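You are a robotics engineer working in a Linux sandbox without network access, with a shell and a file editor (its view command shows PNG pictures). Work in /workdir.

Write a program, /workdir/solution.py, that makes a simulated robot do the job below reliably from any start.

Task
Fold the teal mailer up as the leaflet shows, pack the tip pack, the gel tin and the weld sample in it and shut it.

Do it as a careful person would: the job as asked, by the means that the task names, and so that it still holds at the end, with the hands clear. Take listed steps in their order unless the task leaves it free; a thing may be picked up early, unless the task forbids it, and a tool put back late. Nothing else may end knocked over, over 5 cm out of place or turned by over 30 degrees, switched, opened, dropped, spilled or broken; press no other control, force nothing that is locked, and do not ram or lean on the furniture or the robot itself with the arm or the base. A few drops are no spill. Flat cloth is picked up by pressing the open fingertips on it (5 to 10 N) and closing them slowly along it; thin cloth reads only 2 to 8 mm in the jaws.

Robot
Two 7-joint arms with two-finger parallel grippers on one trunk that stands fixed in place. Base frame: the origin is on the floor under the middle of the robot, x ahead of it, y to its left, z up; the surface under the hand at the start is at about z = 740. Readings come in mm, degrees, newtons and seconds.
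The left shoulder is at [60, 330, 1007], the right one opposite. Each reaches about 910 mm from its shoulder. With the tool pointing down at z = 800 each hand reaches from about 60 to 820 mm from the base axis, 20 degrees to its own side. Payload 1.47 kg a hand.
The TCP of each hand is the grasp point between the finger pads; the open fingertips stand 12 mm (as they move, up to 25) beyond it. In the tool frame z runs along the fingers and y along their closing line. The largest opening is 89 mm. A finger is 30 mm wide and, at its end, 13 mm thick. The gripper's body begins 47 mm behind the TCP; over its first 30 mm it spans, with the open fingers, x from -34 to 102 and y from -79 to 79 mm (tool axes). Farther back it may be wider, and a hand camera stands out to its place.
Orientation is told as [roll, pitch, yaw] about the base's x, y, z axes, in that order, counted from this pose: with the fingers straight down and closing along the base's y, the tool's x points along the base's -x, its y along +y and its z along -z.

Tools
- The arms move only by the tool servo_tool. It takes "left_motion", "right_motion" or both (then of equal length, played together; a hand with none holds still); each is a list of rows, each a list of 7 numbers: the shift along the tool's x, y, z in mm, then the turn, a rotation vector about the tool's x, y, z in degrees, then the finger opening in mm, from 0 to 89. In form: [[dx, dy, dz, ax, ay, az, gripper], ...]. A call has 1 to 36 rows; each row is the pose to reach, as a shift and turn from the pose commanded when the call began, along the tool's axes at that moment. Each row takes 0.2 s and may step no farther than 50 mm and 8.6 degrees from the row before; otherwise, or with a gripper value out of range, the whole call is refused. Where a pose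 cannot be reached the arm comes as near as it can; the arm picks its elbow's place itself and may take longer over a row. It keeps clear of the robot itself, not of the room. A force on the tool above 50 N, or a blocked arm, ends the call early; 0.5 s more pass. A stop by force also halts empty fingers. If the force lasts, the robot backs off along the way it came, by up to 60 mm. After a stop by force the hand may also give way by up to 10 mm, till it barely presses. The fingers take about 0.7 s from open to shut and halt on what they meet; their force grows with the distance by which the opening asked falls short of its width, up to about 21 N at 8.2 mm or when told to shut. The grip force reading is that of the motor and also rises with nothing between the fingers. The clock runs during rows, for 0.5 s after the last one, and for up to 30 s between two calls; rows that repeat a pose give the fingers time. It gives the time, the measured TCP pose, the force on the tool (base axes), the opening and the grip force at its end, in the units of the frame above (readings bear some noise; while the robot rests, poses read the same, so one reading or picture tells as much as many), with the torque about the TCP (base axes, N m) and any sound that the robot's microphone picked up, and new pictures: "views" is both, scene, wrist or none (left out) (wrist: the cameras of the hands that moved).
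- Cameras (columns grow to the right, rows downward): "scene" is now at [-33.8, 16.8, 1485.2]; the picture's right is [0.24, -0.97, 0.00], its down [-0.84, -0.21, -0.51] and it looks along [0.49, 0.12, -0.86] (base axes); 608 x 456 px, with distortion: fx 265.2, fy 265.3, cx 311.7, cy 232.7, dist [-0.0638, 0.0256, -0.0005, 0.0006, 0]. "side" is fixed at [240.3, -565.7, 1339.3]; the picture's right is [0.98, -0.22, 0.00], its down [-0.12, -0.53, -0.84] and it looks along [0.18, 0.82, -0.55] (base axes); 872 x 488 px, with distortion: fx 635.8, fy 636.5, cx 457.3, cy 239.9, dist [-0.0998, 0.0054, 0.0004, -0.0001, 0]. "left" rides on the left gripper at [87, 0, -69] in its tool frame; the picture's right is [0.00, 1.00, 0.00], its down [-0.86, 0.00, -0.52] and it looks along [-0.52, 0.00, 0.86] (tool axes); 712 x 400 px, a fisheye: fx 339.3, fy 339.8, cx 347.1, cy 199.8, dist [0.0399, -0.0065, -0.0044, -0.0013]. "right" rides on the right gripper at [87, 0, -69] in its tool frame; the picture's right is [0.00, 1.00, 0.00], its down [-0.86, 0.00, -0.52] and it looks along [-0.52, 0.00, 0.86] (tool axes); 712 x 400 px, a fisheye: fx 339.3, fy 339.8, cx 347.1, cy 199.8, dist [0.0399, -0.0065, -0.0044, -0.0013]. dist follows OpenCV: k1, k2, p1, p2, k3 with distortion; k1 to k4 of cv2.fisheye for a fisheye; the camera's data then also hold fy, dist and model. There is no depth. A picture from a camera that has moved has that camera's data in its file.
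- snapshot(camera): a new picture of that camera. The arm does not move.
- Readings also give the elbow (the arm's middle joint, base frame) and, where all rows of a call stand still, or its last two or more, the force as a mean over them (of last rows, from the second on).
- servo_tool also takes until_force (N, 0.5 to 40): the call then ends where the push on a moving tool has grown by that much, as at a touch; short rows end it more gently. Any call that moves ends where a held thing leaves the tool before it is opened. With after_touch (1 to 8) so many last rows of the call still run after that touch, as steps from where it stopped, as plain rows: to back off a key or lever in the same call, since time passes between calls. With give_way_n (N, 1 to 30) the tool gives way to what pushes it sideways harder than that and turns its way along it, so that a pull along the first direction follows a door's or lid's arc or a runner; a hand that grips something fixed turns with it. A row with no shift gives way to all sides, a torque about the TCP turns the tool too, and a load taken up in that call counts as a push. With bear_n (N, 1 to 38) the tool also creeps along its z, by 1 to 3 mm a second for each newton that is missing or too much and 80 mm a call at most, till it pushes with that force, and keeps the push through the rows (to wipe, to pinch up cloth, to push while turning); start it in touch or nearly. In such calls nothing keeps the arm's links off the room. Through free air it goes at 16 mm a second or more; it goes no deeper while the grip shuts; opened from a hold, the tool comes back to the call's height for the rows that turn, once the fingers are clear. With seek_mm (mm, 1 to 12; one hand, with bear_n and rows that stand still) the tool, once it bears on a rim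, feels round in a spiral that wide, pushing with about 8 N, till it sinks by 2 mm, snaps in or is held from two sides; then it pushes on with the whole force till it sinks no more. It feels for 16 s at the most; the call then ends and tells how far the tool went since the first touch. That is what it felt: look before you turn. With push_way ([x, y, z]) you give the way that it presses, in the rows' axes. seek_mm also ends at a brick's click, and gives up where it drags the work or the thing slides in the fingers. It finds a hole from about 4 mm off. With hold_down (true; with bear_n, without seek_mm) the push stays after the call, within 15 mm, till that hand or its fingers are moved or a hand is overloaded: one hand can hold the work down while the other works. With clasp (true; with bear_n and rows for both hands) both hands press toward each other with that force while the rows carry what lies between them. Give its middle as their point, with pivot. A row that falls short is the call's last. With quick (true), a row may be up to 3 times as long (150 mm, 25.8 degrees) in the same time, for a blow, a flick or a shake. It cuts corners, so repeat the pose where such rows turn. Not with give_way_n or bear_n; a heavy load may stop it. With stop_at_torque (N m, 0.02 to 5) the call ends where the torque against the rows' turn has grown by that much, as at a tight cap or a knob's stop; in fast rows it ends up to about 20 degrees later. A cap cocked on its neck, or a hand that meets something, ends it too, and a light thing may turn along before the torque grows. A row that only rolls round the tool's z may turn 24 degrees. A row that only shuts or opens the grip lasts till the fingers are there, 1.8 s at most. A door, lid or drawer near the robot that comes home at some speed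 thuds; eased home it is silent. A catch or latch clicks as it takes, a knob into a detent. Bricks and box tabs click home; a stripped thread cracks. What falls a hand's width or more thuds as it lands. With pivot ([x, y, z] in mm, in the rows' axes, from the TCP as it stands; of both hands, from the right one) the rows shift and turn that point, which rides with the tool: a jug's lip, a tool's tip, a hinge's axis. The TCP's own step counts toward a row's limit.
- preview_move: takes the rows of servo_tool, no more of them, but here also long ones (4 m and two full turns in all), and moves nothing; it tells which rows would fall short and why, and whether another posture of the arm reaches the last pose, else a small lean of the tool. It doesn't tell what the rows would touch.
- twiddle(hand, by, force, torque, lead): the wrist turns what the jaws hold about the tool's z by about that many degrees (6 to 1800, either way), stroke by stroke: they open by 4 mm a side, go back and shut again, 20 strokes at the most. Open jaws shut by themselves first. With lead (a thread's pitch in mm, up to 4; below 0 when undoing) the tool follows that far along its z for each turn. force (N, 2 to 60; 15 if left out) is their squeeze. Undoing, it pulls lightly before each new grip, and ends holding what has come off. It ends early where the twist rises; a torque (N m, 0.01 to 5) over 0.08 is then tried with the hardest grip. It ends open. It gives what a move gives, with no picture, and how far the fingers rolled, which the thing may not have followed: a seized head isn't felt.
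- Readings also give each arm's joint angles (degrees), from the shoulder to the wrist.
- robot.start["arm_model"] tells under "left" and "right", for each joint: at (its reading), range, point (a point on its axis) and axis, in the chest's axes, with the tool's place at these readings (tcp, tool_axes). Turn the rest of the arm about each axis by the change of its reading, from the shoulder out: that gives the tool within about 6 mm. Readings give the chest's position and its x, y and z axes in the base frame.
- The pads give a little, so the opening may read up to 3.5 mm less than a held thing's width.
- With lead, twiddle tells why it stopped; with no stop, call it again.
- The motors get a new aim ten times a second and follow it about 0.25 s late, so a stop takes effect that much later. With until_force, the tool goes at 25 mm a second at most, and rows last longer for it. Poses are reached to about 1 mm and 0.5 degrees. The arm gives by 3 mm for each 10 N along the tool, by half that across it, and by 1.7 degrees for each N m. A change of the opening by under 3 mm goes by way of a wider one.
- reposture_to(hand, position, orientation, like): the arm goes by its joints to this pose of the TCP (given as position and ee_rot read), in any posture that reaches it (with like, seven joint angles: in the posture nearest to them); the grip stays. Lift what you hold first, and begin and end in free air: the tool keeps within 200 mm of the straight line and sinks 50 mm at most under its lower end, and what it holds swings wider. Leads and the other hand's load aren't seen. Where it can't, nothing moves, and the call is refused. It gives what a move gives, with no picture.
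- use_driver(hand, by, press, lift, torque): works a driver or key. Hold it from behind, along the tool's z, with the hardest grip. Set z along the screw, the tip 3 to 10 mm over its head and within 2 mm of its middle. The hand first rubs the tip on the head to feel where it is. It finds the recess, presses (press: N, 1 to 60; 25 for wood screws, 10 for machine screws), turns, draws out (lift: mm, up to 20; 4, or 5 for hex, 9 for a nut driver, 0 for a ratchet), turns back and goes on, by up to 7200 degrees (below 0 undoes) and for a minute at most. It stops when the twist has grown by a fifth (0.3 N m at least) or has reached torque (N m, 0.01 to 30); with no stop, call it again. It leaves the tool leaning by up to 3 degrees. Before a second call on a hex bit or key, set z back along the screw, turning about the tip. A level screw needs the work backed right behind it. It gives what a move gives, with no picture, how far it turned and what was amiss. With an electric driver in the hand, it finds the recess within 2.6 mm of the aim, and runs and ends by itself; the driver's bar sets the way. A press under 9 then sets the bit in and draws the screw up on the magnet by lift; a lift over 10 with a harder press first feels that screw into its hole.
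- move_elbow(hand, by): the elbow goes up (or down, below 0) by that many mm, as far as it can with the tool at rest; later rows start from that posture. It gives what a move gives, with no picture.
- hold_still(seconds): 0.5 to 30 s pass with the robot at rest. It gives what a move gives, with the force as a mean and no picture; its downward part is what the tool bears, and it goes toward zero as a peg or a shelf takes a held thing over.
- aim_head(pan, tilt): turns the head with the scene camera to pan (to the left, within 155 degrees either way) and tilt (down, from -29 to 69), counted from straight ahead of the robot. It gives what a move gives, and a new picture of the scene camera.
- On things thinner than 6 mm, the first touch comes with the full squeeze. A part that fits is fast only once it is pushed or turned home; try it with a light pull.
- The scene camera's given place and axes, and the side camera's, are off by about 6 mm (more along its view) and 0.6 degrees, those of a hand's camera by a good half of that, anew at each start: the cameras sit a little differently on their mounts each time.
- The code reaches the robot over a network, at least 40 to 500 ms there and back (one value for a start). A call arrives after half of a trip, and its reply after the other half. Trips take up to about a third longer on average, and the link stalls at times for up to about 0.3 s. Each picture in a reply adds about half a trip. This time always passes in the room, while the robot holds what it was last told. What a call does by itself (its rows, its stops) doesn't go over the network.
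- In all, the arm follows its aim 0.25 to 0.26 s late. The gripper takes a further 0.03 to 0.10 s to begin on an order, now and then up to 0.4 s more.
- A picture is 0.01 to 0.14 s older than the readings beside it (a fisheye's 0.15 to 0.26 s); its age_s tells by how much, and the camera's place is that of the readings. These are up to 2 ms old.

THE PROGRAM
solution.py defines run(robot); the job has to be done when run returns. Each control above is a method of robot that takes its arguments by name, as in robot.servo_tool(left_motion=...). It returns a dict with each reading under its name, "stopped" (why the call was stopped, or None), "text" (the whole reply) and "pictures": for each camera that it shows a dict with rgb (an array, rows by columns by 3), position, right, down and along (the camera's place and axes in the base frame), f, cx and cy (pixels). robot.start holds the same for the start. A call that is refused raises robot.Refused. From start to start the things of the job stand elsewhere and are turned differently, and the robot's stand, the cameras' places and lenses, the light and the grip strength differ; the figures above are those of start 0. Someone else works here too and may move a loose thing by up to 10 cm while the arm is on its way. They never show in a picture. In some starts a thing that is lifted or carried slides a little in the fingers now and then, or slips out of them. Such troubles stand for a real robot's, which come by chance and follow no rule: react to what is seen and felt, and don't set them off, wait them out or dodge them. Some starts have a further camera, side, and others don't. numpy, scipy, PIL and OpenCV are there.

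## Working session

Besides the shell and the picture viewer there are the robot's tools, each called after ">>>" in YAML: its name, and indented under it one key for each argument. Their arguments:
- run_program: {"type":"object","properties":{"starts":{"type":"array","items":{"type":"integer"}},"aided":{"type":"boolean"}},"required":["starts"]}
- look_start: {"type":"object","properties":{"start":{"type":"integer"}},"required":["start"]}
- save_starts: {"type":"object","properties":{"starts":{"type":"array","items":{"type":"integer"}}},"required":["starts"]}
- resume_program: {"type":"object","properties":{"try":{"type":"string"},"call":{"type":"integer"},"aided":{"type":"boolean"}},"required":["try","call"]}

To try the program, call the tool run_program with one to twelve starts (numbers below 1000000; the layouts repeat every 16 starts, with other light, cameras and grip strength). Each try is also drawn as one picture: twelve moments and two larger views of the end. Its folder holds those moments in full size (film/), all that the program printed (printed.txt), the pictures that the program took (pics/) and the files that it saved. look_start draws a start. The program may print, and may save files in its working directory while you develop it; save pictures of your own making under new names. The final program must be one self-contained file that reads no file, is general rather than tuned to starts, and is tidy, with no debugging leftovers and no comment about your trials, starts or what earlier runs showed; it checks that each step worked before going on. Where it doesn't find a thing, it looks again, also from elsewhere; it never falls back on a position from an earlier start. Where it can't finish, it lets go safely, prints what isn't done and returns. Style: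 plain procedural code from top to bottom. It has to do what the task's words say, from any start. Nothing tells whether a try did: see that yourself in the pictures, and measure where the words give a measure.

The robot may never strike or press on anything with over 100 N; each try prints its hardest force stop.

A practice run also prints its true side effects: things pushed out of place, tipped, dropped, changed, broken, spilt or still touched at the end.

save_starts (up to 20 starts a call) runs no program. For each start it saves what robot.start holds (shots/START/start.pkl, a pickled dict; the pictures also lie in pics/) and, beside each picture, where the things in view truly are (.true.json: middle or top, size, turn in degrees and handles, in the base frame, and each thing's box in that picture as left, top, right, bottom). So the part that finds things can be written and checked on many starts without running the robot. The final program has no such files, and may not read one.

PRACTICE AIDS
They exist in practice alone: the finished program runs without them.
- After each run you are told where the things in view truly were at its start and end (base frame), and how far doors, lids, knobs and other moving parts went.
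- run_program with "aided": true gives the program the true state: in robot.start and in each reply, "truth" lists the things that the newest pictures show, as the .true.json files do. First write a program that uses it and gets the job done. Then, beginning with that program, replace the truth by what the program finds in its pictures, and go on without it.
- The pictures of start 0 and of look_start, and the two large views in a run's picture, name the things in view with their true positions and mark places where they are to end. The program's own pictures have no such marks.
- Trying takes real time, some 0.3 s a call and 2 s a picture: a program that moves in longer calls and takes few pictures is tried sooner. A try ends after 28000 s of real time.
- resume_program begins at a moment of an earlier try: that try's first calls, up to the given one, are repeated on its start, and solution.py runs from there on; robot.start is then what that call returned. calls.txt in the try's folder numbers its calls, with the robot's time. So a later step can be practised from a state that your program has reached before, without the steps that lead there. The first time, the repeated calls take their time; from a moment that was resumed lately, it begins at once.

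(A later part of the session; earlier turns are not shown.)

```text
truly, at the end (base frame, mm): teal mailer middle [376.0, 276.0, 741.0], turned -102.0 degrees; tip pack middle [387.0, 319.0, 751.0], turned 166.0 degrees; teal mailer inside top [380.0, 275.0, 743.0], turned -102.0 degrees; gel tin middle [363.0, 235.0, 752.0], turned 74.0 degrees; weld sample middle [375.0, 280.0, 752.0], turned -13.0 degrees; teal mailer left wall top middle [394.0, 364.0, 800.0], turned to 78.4 degrees (shut 90.0, open 0.0); teal mailer left lid wing middle [393.0, 356.0, 776.0], turned to 91.3 degrees (shut 90.0, open 0.0); teal mailer left outer wall middle [395.0, 368.0, 771.0], turned to 89.6 degrees (shut 90.0, open 0.0); teal mailer left inner wall middle [394.0, 361.0, 773.0], turned to 100.7 degrees (shut 90.0, open 0.0); teal mailer left front ear middle [363.0, 371.0, 771.0], turned to 89.4 degrees (shut 90.0, open 0.0); teal mailer left back ear middle [422.0, 358.0, 769.0], turned to 89.5 degrees (shut 90.0, open 0.0); practice torch middle [417.0, 670.0, 801.0], turned -90.0 degrees; teal mailer lid middle [376.0, 276.0, 797.0], turned to 91.3 degrees (shut 90.0, open 0.0); teal mailer front wall middle [323.0, 287.0, 770.0], turned to 84.6 degrees (shut 90.0, open 0.0); teal mailer tuck flap middle [328.0, 286.0, 769.0], turned to 88.1 degrees (shut 90.0, open 0.0); teal mailer back wall middle [425.0, 266.0, 771.0], turned to 91.3 degrees (shut 90.0, open 0.0)
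truly, parts that move: teal mailer left lid wing turns from 90 (shut) to 0 (open) degrees: 0 at the start, 0 to 160.8 on the way, 91.3 at the end; teal mailer lid turns from 90 (shut) to 0 (open) degrees: -0 at the start, -2.8 to 91.3 on the way, 91.3 at the end; teal mailer left back ear turns from 90 (shut) to 0 (open) degrees: 0 at the start, -21.3 to 145.1 on the way, 89.5 at the end; teal mailer back wall turns from 90 (shut) to 0 (open) degrees: -0 at the start, -0 to 145.6 on the way, 91.3 at the end; teal mailer tuck flap turns from 90 (shut) to 0 (open) degrees: -0 at the start, -1.7 to 115.9 on the way, 88.1 at the end; teal mailer left outer wall turns from 90 (shut) to 0 (open) degrees: -0 at the start, -0.1 to 90.5 on the way, 89.6 at the end; teal mailer left wall top turns from 90 (shut) to 0 (open) degrees: -0 at the start, -2.7 to 89.8 on the way, 78.4 at the end; teal mailer right lid wing turns from 90 (shut) to 0 (open) degrees: 0 at the start, 0 to 161.3 on the way, 91.3 at the end
Trouble with packing the gel tin: forced.
The mailer is folded, packed and shut.

start 116: the program ran to its end; ended at 1574 s after 873 calls; force stops 0; side effects: none; picture: runs/074_start116/film.png
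truly, at the start (base frame, mm): teal mailer middle [413.0, 117.0, 741.0], turned -61.0 degrees; tip pack middle [434.0, -178.0, 748.0], turned 100.0 degrees; teal mailer inside top [416.0, 119.0, 743.0], turned -61.0 degrees; gel tin middle [403.0, -300.0, 749.0], turned -118.0 degrees; weld sample middle [608.0, -246.0, 749.0], turned -131.0 degrees; teal mailer back wall middle [483.0, 157.0, 741.0], turned to -0.0 degrees (shut 90.0, open 0.0); teal mailer right back ear middle [537.0, 58.0, 741.0], turned to 0.0 degrees (shut 90.0, open 0.0); teal mailer front wall middle [343.0, 78.0, 741.0], turned to 0.0 degrees (shut 90.0, open 0.0); teal mailer right outer wall middle [473.0, 10.0, 741.0], turned to -0.0 degrees (shut 90.0, open 0.0); teal mailer lid middle [552.0, 196.0, 741.0], turned to -0.0 degrees (shut 90.0, open 0.0); teal mailer left back ear middle [426.0, 254.0, 741.0], turned to 0.0 degrees (shut 90.0, open 0.0); teal mailer left outer wall middle [353.0, 224.0, 741.0], turned to -0.0 degrees (shut 90.0, open 0.0); teal mailer right wall top middle [489.0, -18.0, 741.0], turned to -0.0 degrees (shut 90.0, open 0.0); teal mailer right front ear middle [399.0, -20.0, 741.0], turned to -0.0 degrees (shut 90.0, open 0.0); teal mailer right lid wing middle [603.0, 106.0, 741.0], turned to 0.0 degrees (shut 90.0, open 0.0); teal mailer left front ear middle [289.0, 176.0, 741.0], turned to -0.0 degrees (shut 90.0, open 0.0)
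truly, at the end (base frame, mm): teal mailer middle [386.0, 221.0, 741.0], turned -112.0 degrees; tip pack middle [404.0, 260.0, 751.0], turned 156.0 degrees; teal mailer inside top [390.0, 220.0, 743.0], turned -112.0 degrees; gel tin middle [377.0, 179.0, 752.0], turned -32.0 degrees; weld sample middle [387.0, 222.0, 752.0], turned -23.0 degrees; practice torch middle [417.0, 520.0, 801.0], turned -90.0 degrees; teal mailer left wall top middle [421.0, 305.0, 800.0], turned to 77.6 degrees (shut 90.0, open 0.0); teal mailer left front ear middle [392.0, 316.0, 771.0], turned to 89.4 degrees (shut 90.0, open 0.0); teal mailer left outer wall middle [422.0, 308.0, 771.0], turned to 89.6 degrees (shut 90.0, open 0.0); teal mailer left lid wing middle [419.0, 297.0, 776.0], turned to 89.8 degrees (shut 90.0, open 0.0); teal mailer left inner wall middle [419.0, 301.0, 773.0], turned to 101.5 degrees (shut 90.0, open 0.0); teal mailer left back ear middle [447.0, 294.0, 769.0], turned to 89.5 degrees (shut 90.0, open 0.0); teal mailer lid middle [387.0, 221.0, 797.0], turned to 91.3 degrees (shut 90.0, open 0.0); teal mailer front wall middle [337.0, 242.0, 770.0], turned to 85.8 degrees (shut 90.0, open 0.0); teal mailer tuck flap middle [341.0, 240.0, 769.0], turned to 88.1 degrees (shut 90.0, open 0.0); teal mailer back wall middle [433.0, 202.0, 771.0], turned to 91.3 degrees (shut 90.0, open 0.0)
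truly, parts that move: teal mailer back wall turns from 90 (shut) to 0 (open) degrees: -0 at the start, -0 to 145.6 on the way, 91.3 at the end; teal mailer right back ear turns from 90 (shut) to 0 (open) degrees: 0 at the start, -21.1 to 145.1 on the way, 89.5 at the end; teal mailer front wall turns from 90 (shut) to 0 (open) degrees: 0 at the start, 0 to 148.8 on the way, 85.8 at the end; teal mailer right outer wall turns from 90 (shut) to 0 (open) degrees: -0 at the start, -0.1 to 90.6 on the way, 89.5 at the end; teal mailer lid turns from 90 (shut) to 0 (open) degrees: -0 at the start, -3.1 to 91.3 on the way, 91.3 at the end; teal mailer left back ear turns from 90 (shut) to 0 (open) degrees: 0 at the start, -21.1 to 144.7 on the way, 89.5 at the end; teal mailer left outer wall turns from 90 (shut) to 0 (open) degrees: -0 at the start, -0.1 to 90.7 on the way, 89.6 at the end; teal mailer right wall top turns from 90 (shut) to 0 (open) degrees: -0 at the start, -0.6 to 91.4 on the way, 84.4 at the end
Trouble with packing the tip pack: forced.
Trouble with packing the weld sample: the weld sample has moved.
Trouble with packing the weld sample: a finger met the weld sample.
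The mailer is folded, packed and shut.

start 146: the program ran to its end; ended at 1521 s after 803 calls; force stops 1, the hardest at 50 N; side effects: none; picture: runs/074_start146/film.png
truly, at the start (base frame, mm): teal mailer middle [339.0, 163.0, 741.0], turned -103.0 degrees; tip pack middle [440.0, -152.0, 748.0], turned 7.0 degrees; teal mailer inside top [343.0, 163.0, 743.0], turned -103.0 degrees; gel tin middle [531.0, -38.0, 749.0], turned 91.0 degrees; weld sample middle [264.0, -149.0, 749.0], turned 100.0 degrees; teal mailer left back ear middle [441.0, 256.0, 741.0], turned to 0.0 degrees (shut 90.0, open 0.0); teal mailer right lid wing middle [472.0, 28.0, 741.0], turned to 0.0 degrees (shut 90.0, open 0.0); teal mailer left outer wall middle [366.0, 283.0, 741.0], turned to -0.0 degrees (shut 90.0, open 0.0); teal mailer back wall middle [418.0, 146.0, 741.0], turned to -0.0 degrees (shut 90.0, open 0.0); teal mailer right back ear middle [392.0, 36.0, 741.0], turned to 0.0 degrees (shut 90.0, open 0.0); teal mailer left wall top middle [373.0, 314.0, 741.0], turned to -0.0 degrees (shut 90.0, open 0.0); teal mailer left lid wing middle [518.0, 229.0, 741.0], turned to 0.0 degrees (shut 90.0, open 0.0); teal mailer right inner wall middle [298.0, -18.0, 741.0], turned to -0.0 degrees (shut 90.0, open 0.0); teal mailer left inner wall middle [380.0, 345.0, 741.0], turned to -0.0 degrees (shut 90.0, open 0.0); teal mailer lid middle [495.0, 128.0, 741.0], turned to -0.0 degrees (shut 90.0, open 0.0); teal mailer right wall top middle [305.0, 12.0, 741.0], turned to -0.0 degrees (shut 90.0, open 0.0)
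truly, at the end (base frame, mm): teal mailer middle [384.0, 247.0, 741.0], turned -106.0 degrees; tip pack middle [391.0, 290.0, 751.0], turned 163.0 degrees; teal mailer inside top [388.0, 246.0, 743.0], turned -106.0 degrees; gel tin middle [374.0, 206.0, 752.0], turned -151.0 degrees; weld sample middle [384.0, 248.0, 752.0], turned 163.0 degrees; teal mailer left wall top middle [409.0, 334.0, 800.0], turned to 79.2 degrees (shut 90.0, open 0.0); practice torch middle [367.0, 620.0, 801.0], turned -90.0 degrees; teal mailer left front ear middle [379.0, 342.0, 771.0], turned to 89.4 degrees (shut 90.0, open 0.0); teal mailer left lid wing middle [407.0, 326.0, 776.0], turned to 89.6 degrees (shut 90.0, open 0.0); teal mailer left outer wall middle [410.0, 337.0, 771.0], turned to 89.6 degrees (shut 90.0, open 0.0); teal mailer left inner wall middle [408.0, 330.0, 773.0], turned to 100.0 degrees (shut 90.0, open 0.0); teal mailer left back ear middle [436.0, 326.0, 769.0], turned to 89.5 degrees (shut 90.0, open 0.0); teal mailer lid middle [384.0, 247.0, 797.0], turned to 91.3 degrees (shut 90.0, open 0.0); teal mailer front wall middle [332.0, 262.0, 770.0], turned to 85.7 degrees (shut 90.0, open 0.0); teal mailer tuck flap middle [337.0, 260.0, 769.0], turned to 88.1 degrees (shut 90.0, open 0.0); teal mailer back wall middle [433.0, 233.0, 771.0], turned to 91.3 degrees (shut 90.0, open 0.0)
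truly, parts that move: teal mailer left back ear turns from 90 (shut) to 0 (open) degrees: 0 at the start, -23.5 to 145.3 on the way, 89.5 at the end; teal mailer right lid wing turns from 90 (shut) to 0 (open) degrees: 0 at the start, -0.1 to 158.2 on the way, 89 at the end; teal mailer left outer wall turns from 90 (shut) to 0 (open) degrees: -0 at the start, -0.1 to 90.7 on the way, 89.6 at the end; teal mailer back wall turns from 90 (shut) to 0 (open) degrees: -0 at the start, -0 to 146.4 on the way, 91.3 at the end; teal mailer right back ear turns from 90 (shut) to 0 (open) degrees: 0 at the start, -23.5 to 143.2 on the way, 89.5 at the end; teal mailer left wall top turns from 90 (shut) to 0 (open) degrees: -0 at the start, -0 to 90.2 on the way, 79.2 at the end; teal mailer left lid wing turns from 90 (shut) to 0 (open) degrees: 0 at the start, 0 to 161.7 on the way, 89.6 at the end; teal mailer right inner wall turns from 90 (shut) to 0 (open) degrees: -0 at the start, -3.2 to 114.1 on the way, 97.7 at the end
Trouble with packing the gel tin: stopped in row 10 (right hand): the force on the tool passed its limit at 50 N (the readings are from after the stop); the commanded pose is now the measured one.
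The mailer is folded, packed and shut.

start 153: the program ran to its end; ended at 1700 s after 888 calls; force stops 0; side effects: none; picture: runs/074_start153/film.png
truly, at the start (base frame, mm): teal mailer middle [339.0, 279.0, 741.0], turned -72.0 degrees; tip pack middle [280.0, -48.0, 748.0], turned 10.0 degrees; teal mailer inside top [343.0, 280.0, 743.0], turned -72.0 degrees; gel tin middle [336.0, -122.0, 749.0], turned -141.0 degrees; weld sample middle [524.0, -73.0, 749.0], turned -49.0 degrees; teal mailer left lid wing middle [458.0, 427.0, 741.0], turned to 0.0 degrees (shut 90.0, open 0.0); teal mailer left back ear middle [379.0, 410.0, 741.0], turned to 0.0 degrees (shut 90.0, open 0.0); teal mailer lid middle [490.0, 328.0, 741.0], turned to -0.0 degrees (shut 90.0, open 0.0); teal mailer tuck flap middle [562.0, 352.0, 741.0], turned to -0.0 degrees (shut 90.0, open 0.0); teal mailer back wall middle [416.0, 304.0, 741.0], turned to -0.0 degrees (shut 90.0, open 0.0); teal mailer left outer wall middle [301.0, 395.0, 741.0], turned to -0.0 degrees (shut 90.0, open 0.0); practice torch middle [366.0, 670.0, 801.0], turned -90.0 degrees; teal mailer left wall top middle [291.0, 426.0, 741.0], turned to -0.0 degrees (shut 90.0, open 0.0); teal mailer left inner wall middle [281.0, 456.0, 741.0], turned to -0.0 degrees (shut 90.0, open 0.0); teal mailer right lid wing middle [523.0, 231.0, 741.0], turned to 0.0 degrees (shut 90.0, open 0.0); teal mailer right inner wall middle [397.0, 102.0, 741.0], turned to -0.0 degrees (shut 90.0, open 0.0)
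truly, at the end (base frame, mm): teal mailer middle [365.0, 227.0, 741.0], turned -114.0 degrees; tip pack middle [384.0, 267.0, 751.0], turned -25.0 degrees; teal mailer inside top [369.0, 225.0, 743.0], turned -114.0 degrees; gel tin middle [350.0, 187.0, 752.0], turned -88.0 degrees; weld sample middle [363.0, 230.0, 752.0], turned -25.0 degrees; teal mailer left wall top middle [401.0, 309.0, 800.0], turned to 80.4 degrees (shut 90.0, open 0.0); practice torch middle [366.0, 670.0, 801.0], turned -90.0 degrees; teal mailer left front ear middle [374.0, 321.0, 770.0], turned to 89.4 degrees (shut 90.0, open 0.0); teal mailer left outer wall middle [403.0, 312.0, 771.0], turned to 89.6 degrees (shut 90.0, open 0.0); teal mailer left lid wing middle [399.0, 301.0, 776.0], turned to 92.1 degrees (shut 90.0, open 0.0); teal mailer left inner wall middle [400.0, 306.0, 772.0], turned to 98.7 degrees (shut 90.0, open 0.0); teal mailer left back ear middle [427.0, 298.0, 769.0], turned to 89.5 degrees (shut 90.0, open 0.0); teal mailer lid middle [366.0, 227.0, 797.0], turned to 91.3 degrees (shut 90.0, open 0.0); teal mailer front wall middle [317.0, 248.0, 770.0], turned to 87.1 degrees (shut 90.0, open 0.0); teal mailer tuck flap middle [320.0, 246.0, 769.0], turned to 88.2 degrees (shut 90.0, open 0.0); teal mailer back wall middle [412.0, 206.0, 771.0], turned to 91.3 degrees (shut 90.0, open 0.0)
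truly, parts that move: teal mailer left lid wing turns from 90 (shut) to 0 (open) degrees: 0 at the start, 0 to 162.9 on the way, 92.1 at the end; teal mailer left back ear turns from 90 (shut) to 0 (open) degrees: 0 at the start, -25.2 to 145.5 on the way, 89.5 at the end; teal mailer lid turns from 90 (shut) to 0 (open) degrees: -0 at the start, -2.6 to 91.3 on the way, 91.3 at the end; teal mailer tuck flap turns from 90 (shut) to 0 (open) degrees: -0 at the start, -1.2 to 116.5 on the way, 88.2 at the end; teal mailer back wall turns from 90 (shut) to 0 (open) degrees: -0 at the start, -0 to 146.9 on the way, 91.3 at the end; teal mailer left outer wall turns from 90 (shut) to 0 (open) degrees: -0 at the start, -0 to 90.6 on the way, 89.6 at the end; teal mailer left wall top turns from 90 (shut) to 0 (open) degrees: -0 at the start, -0 to 92.7 on the way, 80.4 at the end; teal mailer left inner wall turns from 90 (shut) to 0 (open) degrees: -0 at the start, -10.1 to 116.1 on the way, 98.7 at the end
Trouble with packing the tip pack: the tip pack is not in the fingers.
Trouble with packing the weld sample: forced.
The mailer is folded, packed and shut.

start 135: the program ran to its end; ended at 2191 s after 1017 calls; force stops 0; side effects: none; picture: runs/074_start135/film.png
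truly, at the start (base frame, mm): teal mailer middle [548.0, 218.0, 741.0], turned 52.0 degrees; tip pack middle [649.0, -30.0, 748.0], turned -74.0 degrees; teal mailer inside top [545.0, 220.0, 743.0], turned 52.0 degrees; gel tin middle [398.0, -109.0, 749.0], turned -41.0 degrees; weld sample middle [563.0, -55.0, 749.0], turned -126.0 degrees; teal mailer left back ear middle [416.0, 179.0, 741.0], turned to 0.0 degrees (shut 90.0, open 0.0); teal mailer left lid wing middle [359.0, 236.0, 741.0], turned to 0.0 degrees (shut 90.0, open 0.0); teal mailer back wall middle [485.0, 268.0, 741.0], turned to -0.0 degrees (shut 90.0, open 0.0); teal mailer lid middle [423.0, 317.0, 741.0], turned to -0.0 degrees (shut 90.0, open 0.0); teal mailer left outer wall middle [472.0, 122.0, 741.0], turned to -0.0 degrees (shut 90.0, open 0.0); teal mailer left wall top middle [452.0, 96.0, 741.0], turned to -0.0 degrees (shut 90.0, open 0.0); teal mailer left inner wall middle [432.0, 72.0, 741.0], turned to -0.0 degrees (shut 90.0, open 0.0); teal mailer tuck flap middle [364.0, 364.0, 741.0], turned to -0.0 degrees (shut 90.0, open 0.0); teal mailer left front ear middle [540.0, 80.0, 741.0], turned to -0.0 degrees (shut 90.0, open 0.0); teal mailer right lid wing middle [487.0, 398.0, 741.0], turned to 0.0 degrees (shut 90.0, open 0.0); teal mailer right back ear middle [556.0, 355.0, 741.0], turned to 0.0 degrees (shut 90.0, open 0.0)
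truly, at the end (base frame, mm): teal mailer middle [394.0, 260.0, 741.0], turned -105.0 degrees; tip pack middle [380.0, 200.0, 751.0], turned -11.0 degrees; teal mailer inside top [397.0, 259.0, 743.0], turned -105.0 degrees; gel tin middle [393.0, 248.0, 752.0], turned 19.0 degrees; weld sample middle [405.0, 294.0, 752.0], turned -15.0 degrees; teal mailer left wall top middle [418.0, 347.0, 800.0], turned to 80.6 degrees (shut 90.0, open 0.0); teal mailer left lid wing middle [412.0, 339.0, 788.0], turned to 92.5 degrees (shut 90.0, open 0.0); teal mailer left front ear middle [388.0, 355.0, 770.0], turned to 89.4 degrees (shut 90.0, open 0.0); teal mailer left outer wall middle [418.0, 350.0, 771.0], turned to 89.6 degrees (shut 90.0, open 0.0); teal mailer left inner wall middle [417.0, 343.0, 772.0], turned to 98.6 degrees (shut 90.0, open 0.0); practice torch middle [467.0, 670.0, 801.0], turned -90.0 degrees; teal mailer left back ear middle [445.0, 339.0, 769.0], turned to 89.5 degrees (shut 90.0, open 0.0); teal mailer lid middle [395.0, 259.0, 809.0], turned to 77.9 degrees (shut 90.0, open 0.0); teal mailer tuck flap middle [347.0, 273.0, 793.0], turned to 98.5 degrees (shut 90.0, open 0.0); teal mailer front wall middle [343.0, 274.0, 770.0], turned to 87.3 degrees (shut 90.0, open 0.0); teal mailer back wall middle [443.0, 246.0, 771.0], turned to 91.3 degrees (shut 90.0, open 0.0)
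truly, parts that move: teal mailer left back ear turns from 90 (shut) to 0 (open) degrees: 0 at the start, -24.1 to 144.3 on the way, 89.5 at the end; teal mailer left lid wing turns from 90 (shut) to 0 (open) degrees: 0 at the start, 0 to 162 on the way, 92.5 at the end; teal mailer back wall turns from 90 (shut) to 0 (open) degrees: -0 at the start, -0 to 146.6 on the way, 91.3 at the end; teal mailer lid turns from 90 (shut) to 0 (open) degrees: -0 at the start, -3 to 78.3 on the way, 77.9 at the end; teal mailer left outer wall turns from 90 (shut) to 0 (open) degrees: -0 at the start, -0.1 to 90.5 on the way, 89.6 at the end; teal mailer left wall top turns from 90 (shut) to 0 (open) degrees: -0 at the start, -0 to 93 on the way, 80.6 at the end; teal mailer left inner wall turns from 90 (shut) to 0 (open) degrees: -0 at the start, -10.1 to 113.4 on the way, 98.6 at the end; teal mailer tuck flap turns from 90 (shut) to 0 (open) degrees: -0 at the start, -0.8 to 114.4 on the way, 98.5 at the end
Trouble with packing the tip pack: forced.
Trouble with shutting the lid: the lid does not go down.
Trouble with shutting the lid: the lid does not go down.
Trouble with shutting the lid: the lid does not go down.
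Trouble with shutting the lid: the lid does not go down.
Trouble with shutting the lid: the lid does not go down.
Not done: shutting the lid, and whatever comes after it.

start 149: the program ran to its end; ended at 1279 s after 733 calls; force stops 0; side effects: none; picture: runs/074_start149/film.png
truly, at the start (base frame, mm): teal mailer middle [478.0, 233.0, 741.0], turned -109.0 degrees; tip pack middle [380.0, -85.0, 748.0], turned 45.0 degrees; teal mailer inside top [482.0, 232.0, 743.0], turned -109.0 degrees; gel tin middle [481.0, -25.0, 749.0], turned -89.0 degrees; weld sample middle [571.0, -97.0, 749.0], turned -123.0 degrees; teal mailer right inner wall middle [419.0, 56.0, 741.0], turned to -0.0 degrees (shut 90.0, open 0.0); teal mailer right wall top middle [429.0, 86.0, 741.0], turned to -0.0 degrees (shut 90.0, open 0.0); teal mailer right back ear middle [517.0, 101.0, 741.0], turned to 0.0 degrees (shut 90.0, open 0.0); teal mailer right outer wall middle [439.0, 117.0, 741.0], turned to -0.0 degrees (shut 90.0, open 0.0); teal mailer left wall top middle [527.0, 380.0, 741.0], turned to -0.0 degrees (shut 90.0, open 0.0); teal mailer left outer wall middle [517.0, 349.0, 741.0], turned to -0.0 degrees (shut 90.0, open 0.0); teal mailer left inner wall middle [537.0, 410.0, 741.0], turned to -0.0 degrees (shut 90.0, open 0.0); teal mailer left front ear middle [439.0, 365.0, 741.0], turned to -0.0 degrees (shut 90.0, open 0.0); teal mailer right lid wing middle [597.0, 84.0, 741.0], turned to 0.0 degrees (shut 90.0, open 0.0); teal mailer left back ear middle [589.0, 314.0, 741.0], turned to 0.0 degrees (shut 90.0, open 0.0); teal mailer right front ear middle [367.0, 151.0, 741.0], turned to -0.0 degrees (shut 90.0, open 0.0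)
truly, at the end (base frame, mm): teal mailer middle [420.0, 266.0, 741.0], turned -104.0 degrees; tip pack middle [432.0, 310.0, 751.0], turned 165.0 degrees; teal mailer inside top [424.0, 265.0, 743.0], turned -104.0 degrees; gel tin middle [412.0, 219.0, 752.0], turned -28.0 degrees; weld sample middle [421.0, 267.0, 752.0], turned -15.0 degrees; teal mailer left wall top middle [443.0, 354.0, 800.0], turned to 78.2 degrees (shut 90.0, open 0.0); teal mailer left front ear middle [412.0, 361.0, 771.0], turned to 89.4 degrees (shut 90.0, open 0.0); teal mailer left lid wing middle [441.0, 345.0, 776.0], turned to 90.9 degrees (shut 90.0, open 0.0); teal mailer left outer wall middle [443.0, 357.0, 771.0], turned to 89.6 degrees (shut 90.0, open 0.0); teal mailer left inner wall middle [442.0, 350.0, 773.0], turned to 100.9 degrees (shut 90.0, open 0.0); practice torch middle [467.0, 670.0, 801.0], turned -90.0 degrees; teal mailer left back ear middle [470.0, 347.0, 769.0], turned to 89.5 degrees (shut 90.0, open 0.0); teal mailer lid middle [420.0, 266.0, 797.0], turned to 91.3 degrees (shut 90.0, open 0.0); teal mailer front wall middle [368.0, 280.0, 770.0], turned to 85.9 degrees (shut 90.0, open 0.0); teal mailer tuck flap middle [373.0, 279.0, 769.0], turned to 88.1 degrees (shut 90.0, open 0.0); teal mailer back wall middle [469.0, 254.0, 771.0], turned to 91.3 degrees (shut 90.0, open 0.0)
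truly, parts that move: teal mailer right inner wall turns from 90 (shut) to 0 (open) degrees: -0 at the start, -5.8 to 113.2 on the way, 98.4 at the end; teal mailer right wall top turns from 90 (shut) to 0 (open) degrees: -0 at the start, -0.5 to 90.5 on the way, 80.8 at the end; teal mailer right back ear turns from 90 (shut) to 0 (open) degrees: 0 at the start, -19.5 to 144.8 on the way, 89.5 at the end; teal mailer right outer wall turns from 90 (shut) to 0 (open) degrees: -0 at the start, -0.1 to 90.5 on the way, 89.6 at the end; teal mailer left wall top turns from 90 (shut) to 0 (open) degrees: -0 at the start, -1.8 to 87.5 on the way, 78.2 at the end; teal mailer left outer wall turns from 90 (shut) to 0 (open) degrees: -0 at the start, -0.1 to 90.5 on the way, 89.6 at the end; teal mailer left inner wall turns from 90 (shut) to 0 (open) degrees: -0 at the start, -2.9 to 114.3 on the way, 100.9 at the end; teal mailer left front ear turns from 90 (shut) to 0 (open) degrees: -0 at the start, -37 to 154.5 on the way, 89.4 at the end
The mailer is folded, packed and shut.

start 126: the program ran to its end; ended at 1552 s after 805 calls; force stops 0; side effects: none; picture: runs/074_start126/film.png
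truly, at the start (base frame, mm): teal mailer middle [436.0, 188.0, 741.0], turned -71.0 degrees; tip pack middle [380.0, -166.0, 748.0], turned -162.0 degrees; teal mailer inside top [439.0, 189.0, 743.0], turned -71.0 degrees; gel tin middle [392.0, -34.0, 749.0], turned -1.0 degrees; weld sample middle [536.0, -146.0, 749.0], turned -135.0 degrees; teal mailer back wall middle [512.0, 214.0, 741.0], turned to -0.0 degrees (shut 90.0, open 0.0); teal mailer lid middle [586.0, 240.0, 741.0], turned to -0.0 degrees (shut 90.0, open 0.0); teal mailer left back ear middle [473.0, 320.0, 741.0], turned to 0.0 degrees (shut 90.0, open 0.0); teal mailer right back ear middle [547.0, 107.0, 741.0], turned to 0.0 degrees (shut 90.0, open 0.0); teal mailer left outer wall middle [395.0, 303.0, 741.0], turned to -0.0 degrees (shut 90.0, open 0.0); teal mailer right outer wall middle [476.0, 72.0, 741.0], turned to -0.0 degrees (shut 90.0, open 0.0); teal mailer front wall middle [360.0, 161.0, 741.0], turned to 0.0 degrees (shut 90.0, open 0.0); teal mailer left lid wing middle [553.0, 337.0, 741.0], turned to 0.0 degrees (shut 90.0, open 0.0); teal mailer right lid wing middle [620.0, 143.0, 741.0], turned to 0.0 degrees (shut 90.0, open 0.0); teal mailer left wall top middle [385.0, 334.0, 741.0], turned to -0.0 degrees (shut 90.0, open 0.0); teal mailer right wall top middle [486.0, 41.0, 741.0], turned to -0.0 degrees (shut 90.0, open 0.0)
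truly, at the end (base frame, mm): teal mailer middle [395.0, 256.0, 741.0], turned -107.0 degrees; tip pack middle [409.0, 300.0, 751.0], turned -17.0 degrees; teal mailer inside top [399.0, 255.0, 743.0], turned -107.0 degrees; gel tin middle [385.0, 218.0, 752.0], turned 48.0 degrees; weld sample middle [397.0, 259.0, 752.0], turned -17.0 degrees; practice torch middle [416.0, 620.0, 801.0], turned -90.0 degrees; teal mailer left wall top middle [421.0, 343.0, 800.0], turned to 75.4 degrees (shut 90.0, open 0.0); teal mailer left front ear middle [392.0, 351.0, 770.0], turned to 89.5 degrees (shut 90.0, open 0.0); teal mailer left lid wing middle [419.0, 334.0, 776.0], turned to 91.4 degrees (shut 90.0, open 0.0); teal mailer left outer wall middle [422.0, 346.0, 771.0], turned to 89.7 degrees (shut 90.0, open 0.0); teal mailer left inner wall middle [420.0, 339.0, 773.0], turned to 103.7 degrees (shut 90.0, open 0.0); teal mailer left back ear middle [448.0, 335.0, 769.0], turned to 89.5 degrees (shut 90.0, open 0.0); teal mailer lid middle [395.0, 256.0, 797.0], turned to 91.3 degrees (shut 90.0, open 0.0); teal mailer front wall middle [344.0, 271.0, 770.0], turned to 87.0 degrees (shut 90.0, open 0.0); teal mailer tuck flap middle [348.0, 270.0, 769.0], turned to 88.2 degrees (shut 90.0, open 0.0); teal mailer back wall middle [444.0, 242.0, 771.0], turned to 91.3 degrees (shut 90.0, open 0.0)
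truly, parts that move: teal mailer back wall turns from 90 (shut) to 0 (open) degrees: -0 at the start, -0 to 145.8 on the way, 91.3 at the end; teal mailer lid turns from 90 (shut) to 0 (open) degrees: -0 at the start, -2.9 to 91.3 on the way, 91.3 at the end; teal mailer left back ear turns from 90 (shut) to 0 (open) degrees: 0 at the start, -21.7 to 143.2 on the way, 89.5 at the end; teal mailer right back ear turns from 90 (shut) to 0 (open) degrees: 0 at the start, -21.7 to 147.6 on the way, 89.5 at the end; teal mailer left outer wall turns from 90 (shut) to 0 (open) degrees: -0 at the start, -0.1 to 90.4 on the way, 89.7 at the end; teal mailer right outer wall turns from 90 (shut) to 0 (open) degrees: -0 at the start, -0.1 to 90.5 on the way, 89.5 at the end; teal mailer front wall turns from 90 (shut) to 0 (open) degrees: 0 at the start, 0 to 151.8 on the way, 87 at the end; teal mailer left lid wing turns from 90 (shut) to 0 (open) degrees: 0 at the start, 0 to 161.6 on the way, 91.4 at the end
Trouble with packing the weld sample: forced.
The mailer is folded, packed and shut.
```

```bash
cd /workdir; f(){ grep -B$3 -m${4:-1} "PRINT Trouble with $2" runs/074_start$1/log.txt | grep -v "hover<hover" | sed -e "s/'//g; s/  */ /g; s/\[ /[/g; s/{left.*mis/mis/" | cut -c1-210; }; echo ==146; f 146 "packing the gel" 16; echo ==144; f 144 "packing the gel" 12; echo ==153; f 153 "packing the tip" 10; echo ==116; f 116 "packing the weld sample: a finger" 12; for s in 150 135 151 152 154 120 116 153 126; do echo == $s; grep -h "FORCE\|ARRIVED" runs/074_start$s/log.txt | sed "s/'//g" | cut -c1-150; done
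```

```text
==146
1063 pick<pack r [230 214 8] F [-1 0 0] g 72.9 e0.9 
1064 pick<pack r [230 214 1] F [0 0 0] g 46.6 gf28 e1.0 
1066 pick<pack r [230 214 87] F [-1 0 -1] g 46.6 gf28 e1.1 
1067 lay_in<lay_in r [249 213 88] F [0 0 1] g 46.6 gf28 e2.2 
1070 travel<lay_in r [249 -10 90] F [0 0 0] g 46.6 gf28 e0.4 
FORCE near gel tin 122 -10 52
1073 travel<lay_in r [229 -10 91] F [1 0 -1] g 46.6 gf28 e1.1 
1077 lay_in<lay_in r [229 -9 3] F [0 0 0] g 46.6 gf28 e1.5 
1078 lay_in<lay_in r [229 -9 7] F [0 -1 0] g 59.2 e1.5 
1079 lay_in<lay_in r [229 -9 87] F [1 1 0] g 59.2 e1.4 
1088 travel<hover r [229 -11 41] F [0 1 0] g 0.1 gf22 e1.3 
 posture right [-20 16 65 145 -143 10 21]
1090 lay_in<lay_in r [231 -11 25] F [0 0 1] g 0.1 gf22 e0.0 stopped in row 8 (right hand): the force on the tool changed by as much as was asked; the commanded pose now lies on the rows line, as far along as th
1091 bear<lay_in r [231 -11 25] F [1 0 6] g 0.1 gf23 e1.4 
1094 lay_in<lay_in r [192 -11 25] F [0 0 1] g 0.1 e0.0 stops so far: 1, the hardest at 50 N | stopped in row 10 (right hand): the force on the tool passed its limit at 50 N (the readings are from after the stop
PRINT Trouble with packing the gel tin: stopped in row 10 (right hand): the force on the tool passed its limit at 50 N (the readings are from after the stop); the commanded pose is now the measured one.
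==144
 item gel tin right [528. 3. 0.] ([529.0, 3.0, 749.0], -124.0, 0) score 0.94
1097 pick<pack r [171 201 79] F [0 0 0] g 73.0 e2.4 
 item gel tin right [528. 3. 0.] ([529.0, 3.0, 749.0], -124.0, 0) score 0.90
1100 pick<pack r [172 203 38] F [0 0 1] g 73.0 e0.9 
 item gel tin right [528. 6. 0.] ([529.0, 3.0, 749.0], -124.0, 0) score 0.82
1104 pick<pack r [169 202 33] F [0 1 0] g 73.0 e0.8 
1106 pick<pack r [170 202 8] F [0 0 0] g 73.0 e0.5 
1108 pick<pack r [169 202 2] F [0 0 0] g 46.2 gf24 e0.2 
1110 pick<pack r [170 201 87] F [0 0 -1] g 46.2 gf23 e1.5 
1111 lay_in<lay_in r [251 202 87] F [0 0 -1] g 46.2 gf24 e1.1 
1116 travel<lay_in r [250 -10 91] F [0 0 0] g 0.1 gf20 e0.7 
1116 travel<lay_in r [250 -10 91] F [0 0 0] g 0.1 gf20 e0.7 
PRINT Trouble with packing the gel tin: the gel tin is not in the fingers.
==153
1067 pick<pack r [302 -6 2] F [0 0 0] g 39.9 gf25 e1.4 
1069 pick<pack r [301 -4 89] F [-1 1 -1] g 39.9 gf25 e2.1 
PLAN {item: weld sample}
1070 lay_in<lay_in r [300 -4 88] F [0 0 -1] g 39.9 gf26 e2.0 
1072 travel<lay_in r [250 -10 90] F [0 1 -1] g 39.9 gf25 e0.6 
 look lay_in<lay_in err [-0.4 -1.4 0.3] mis 0.00 {} 1s
1078 travel<lay_in r [200 -10 90] F [1 0 1] g 0.1 gf21 e0.4 
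1078 travel<lay_in r [200 -10 90] F [1 0 1] g 0.1 gf21 e0.4 
1080 lay_in<lay_in r [-40 -2 88] F [0 0 0] g 0.1 gf21 e1.7 
 look look<look err [-0.8 -0.2 0.5] mis 0.02 {} 1s
PRINT Trouble with packing the tip pack: the tip pack is not in the fingers.
==116
 look look_afresh<achieve err [-0.5 -1.2 0.3] mis 0.00 {back wall: 84, base: 2, front wall: 89, lid: 4} 12s
 item weld sample scene [702. -231. 57.] ([704.0, -231.0, 749.0], -123.0, 0) score 0.76
1241 travel<hover r [303 454 122] F [0 -1 -2] g 65.9 e1.0 
 posture right [-13 45 33 73 -25 69 -35]
 item weld sample right [705. -231. 57.] ([704.0, -231.0, 749.0], -123.0, 0) score 0.94
1245 pick<pack r [301 458 82] F [0 0 0] g 65.9 e1.3 
 item weld sample right [705. -231. 57.] ([704.0, -231.0, 749.0], -123.0, 0) score 0.91
1250 pick<pack r [301 458 44] F [0 0 1] g 65.9 e1.7 
 item weld sample right [705. -231. 57.] ([704.0, -231.0, 749.0], -123.0, 0) score 0.84
1254 pick<pack r [302 457 37] F [0 0 -1] g 65.9 e0.5 
1256 pick<pack r [300 458 24] F [0 0 0] g 65.9 e0.0 stopped in row 5 (right hand): the force on the tool changed by as much as was asked; the commanded pose now lies on the rows line, as far along as the tool g
PRINT Trouble with packing the weld sample: a finger met the weld sample.
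== 150
ARRIVED tip pack True {tip: ([-42, 0, 11], -91, 0), gel: ([223, 207, 9], -77, 0), wel: ([343, 160, 9], -86, 0)}
ARRIVED gel tin True {tip: ([-42, 0, 11], -91, 0), gel: ([42, 3, 12], -12, 0), wel: ([343, 161, 9], -86, 0)}
FORCE drop weld sample 45
ARRIVED weld sample False {tip: ([-42, 0, 11], -91, 0), gel: ([41, 3, 12], -12, 0), wel: ([43, 0, 30], -91, 0)}
ARRIVED weld sample False {tip: ([-42, 1, 11], -91, 0), gel: ([41, 3, 12], -12, 0), wel: ([43, 1, 30], -91, 0)}
ARRIVED weld sample False {tip: ([-42, 1, 11], -91, 0), gel: ([42, 4, 12], -12, 0), wel: ([43, 1, 30], -91, 0)}
ARRIVED weld sample False {tip: ([-42, 0, 11], -91, 0), gel: ([42, 3, 12], -12, 0), wel: ([43, 0, 30], -91, 0)}
== 135
FORCE drop tip pack 65
ARRIVED tip pack True {tip: ([62, 2, 11], 94, 0), gel: ([352, 64, 9], 63, 0), wel: ([260, 211, 9], -22, 0)}
ARRIVED gel tin True {tip: ([62, 1, 11], 94, 0), gel: ([12, 0, 12], 125, 0), wel: ([260, 209, 9], -22, 0)}
ARRIVED weld sample True {tip: ([62, 1, 11], 94, 0), gel: ([12, 0, 12], 125, 0), wel: ([-35, 0, 12], 91, 0)}
== 151
ARRIVED tip pack True {tip: ([-43, 3, 11], 89, 0), gel: ([373, 45, 9], 61, 0), wel: ([286, 196, 9], -24, 0)}
ARRIVED gel tin True {tip: ([-42, 3, 11], 89, 0), gel: ([42, 1, 12], 126, 0), wel: ([287, 195, 9], -24, 0)}
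FORCE near weld sample 128 90 14
ARRIVED weld sample False {tip: ([-42, 2, 11], 89, 0), gel: ([42, 0, 12], 126, 0), wel: ([130, 91, 9], 105, 0)}
ARRIVED weld sample False {tip: ([-43, 3, 11], 89, 0), gel: ([42, 0, 12], 126, 0), wel: ([129, 92, 9], 105, 0)}
ARRIVED weld sample True {tip: ([-42, 2, 11], 89, 0), gel: ([42, 0, 12], 126, 0), wel: ([0, -2, 12], 90, 0)}
== 152
ARRIVED tip pack True {tip: ([-41, -2, 11], -90, 0), gel: ([257, 330, 9], -75, 0), wel: ([278, 134, 9], -29, 0)}
FORCE near gel tin 124 25 44
ARRIVED gel tin False {tip: ([-41, -1, 11], -91, 0), gel: ([127, 24, 9], 37, 0), wel: ([278, 134, 9], -30, 0)}
ARRIVED gel tin False {tip: ([-42, -1, 11], -91, 0), gel: ([132, 23, 9], 37, 0), wel: ([278, 134, 9], -30, 0)}
ARRIVED gel tin False {tip: ([-42, -1, 11], -91, 0), gel: ([157, 25, 9], 35, 0), wel: ([278, 134, 9], -30, 0)}
ARRIVED gel tin True {tip: ([-42, -1, 11], -91, 0), gel: ([41, 3, 12], 84, 0), wel: ([278, 134, 9], -30, 0)}
ARRIVED weld sample True {tip: ([-42, -1, 11], -90, 0), gel: ([41, 3, 12], 85, 0), wel: ([-2, 4, 12], 90, 0)}
== 154
ARRIVED tip pack True {tip: ([-41, 2, 11], -90, 0), gel: ([269, 211, 9], 119, 0), wel: ([197, 296, 9], -58, 0)}
FORCE near gel tin 132 -45 -51
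ARRIVED gel tin False {tip: ([-42, 1, 11], -91, 0), gel: ([133, -45, 9], 122, 0), wel: ([197, 296, 9], -59, 0)}
ARRIVED gel tin False {tip: ([-42, 2, 11], -91, 0), gel: ([134, -43, 9], 121, 0), wel: ([197, 297, 9], -59, 0)}
ARRIVED gel tin False {tip: ([-42, 2, 11], -91, 0), gel: ([130, -43, 9], 90, 0), wel: ([196, 297, 9], -59, 0)}
ARRIVED gel tin False {tip: ([-43, 3, 11], -91, 0), gel: ([209, -40, 9], 92, 0), wel: ([196, 297, 9], -59, 0)}
ARRIVED gel tin True {tip: ([-42, 1, 11], -90, 0), gel: ([42, -2, 12], 114, 0), wel: ([196, 296, 9], -58, 0)}
ARRIVED weld sample True {tip: ([-42, 0, 11], -90, 0), gel: ([42, -2, 12], 114, 0), wel: ([-1, -1, 12], 90, 0)}
== 120
ARRIVED tip pack True {tip: ([-42, 2, 11], -92, 0), gel: ([272, 318, 9], -79, 0), wel: ([285, 122, 9], -32, 0)}
FORCE near gel tin 125 55 -8
ARRIVED gel tin False {tip: ([-42, 3, 11], -91, 0), gel: ([145, 70, 9], -10, 0), wel: ([291, 119, 9], -32, 0)}
ARRIVED gel tin True {tip: ([-42, 3, 11], -91, 0), gel: ([44, -4, 12], 175, 0), wel: ([290, 119, 9], -32, 0)}
ARRIVED weld sample True {tip: ([-42, 3, 11], -91, 0), gel: ([44, -5, 12], 175, 0), wel: ([-3, -1, 12], 90, 0)}
== 116
FORCE drop tip pack 105
ARRIVED tip pack False {tip: ([141, -1, 8], -78, 180), gel: ([478, 201, 9], -7, 0), wel: ([353, 372, 9], -20, 0)}
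ARRIVED tip pack True {tip: ([-42, 3, 11], -91, 180), gel: ([479, 201, 9], -7, 0), wel: ([353, 372, 9], -20, 0)}
ARRIVED gel tin True {tip: ([-42, 3, 11], -91, 180), gel: ([42, 9, 12], 80, 0), wel: ([353, 372, 9], -20, 0)}
ARRIVED weld sample True {tip: ([-42, 3, 11], -90, 180), gel: ([42, 9, 12], 81, 0), wel: ([-1, 2, 12], 90, 0)}
== 153
ARRIVED tip pack False {tip: ([218, -9, 8], 91, 0), gel: ([356, 73, 9], -33, 0), wel: ([252, 237, 9], 59, 0)}
ARRIVED tip pack True {tip: ([-43, 1, 11], 89, 0), gel: ([357, 73, 9], -33, 0), wel: ([253, 237, 9], 59, 0)}
ARRIVED gel tin True {tip: ([-43, 1, 11], 89, 0), gel: ([43, 3, 12], 26, 0), wel: ([253, 237, 9], 59, 0)}
FORCE near weld sample 139 25 42
ARRIVED weld sample False {tip: ([-43, 1, 11], 89, 0), gel: ([43, 3, 12], 26, 0), wel: ([210, 29, 9], 132, 0)}
ARRIVED weld sample True {tip: ([-44, 1, 11], 89, 0), gel: ([43, 2, 12], 26, 0), wel: ([-2, -3, 12], 90, 0)}
== 126
ARRIVED tip pack True {tip: ([-42, 1, 11], 90, 0), gel: ([277, 67, 9], 104, 0), wel: ([347, 236, 9], -30, 0)}
ARRIVED gel tin True {tip: ([-43, 1, 11], 90, 0), gel: ([41, 1, 12], 154, 0), wel: ([346, 236, 9], -30, 0)}
FORCE near weld sample 135 -10 -58
ARRIVED weld sample False {tip: ([-43, 1, 11], 90, 0), gel: ([41, 1, 12], 154, 0), wel: ([130, -2, 9], 30, 0)}
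ARRIVED weld sample True {tip: ([-43, 0, 11], 90, 0), gel: ([42, 1, 12], 154, 0), wel: ([0, 1, 12], 89, 0)}
```

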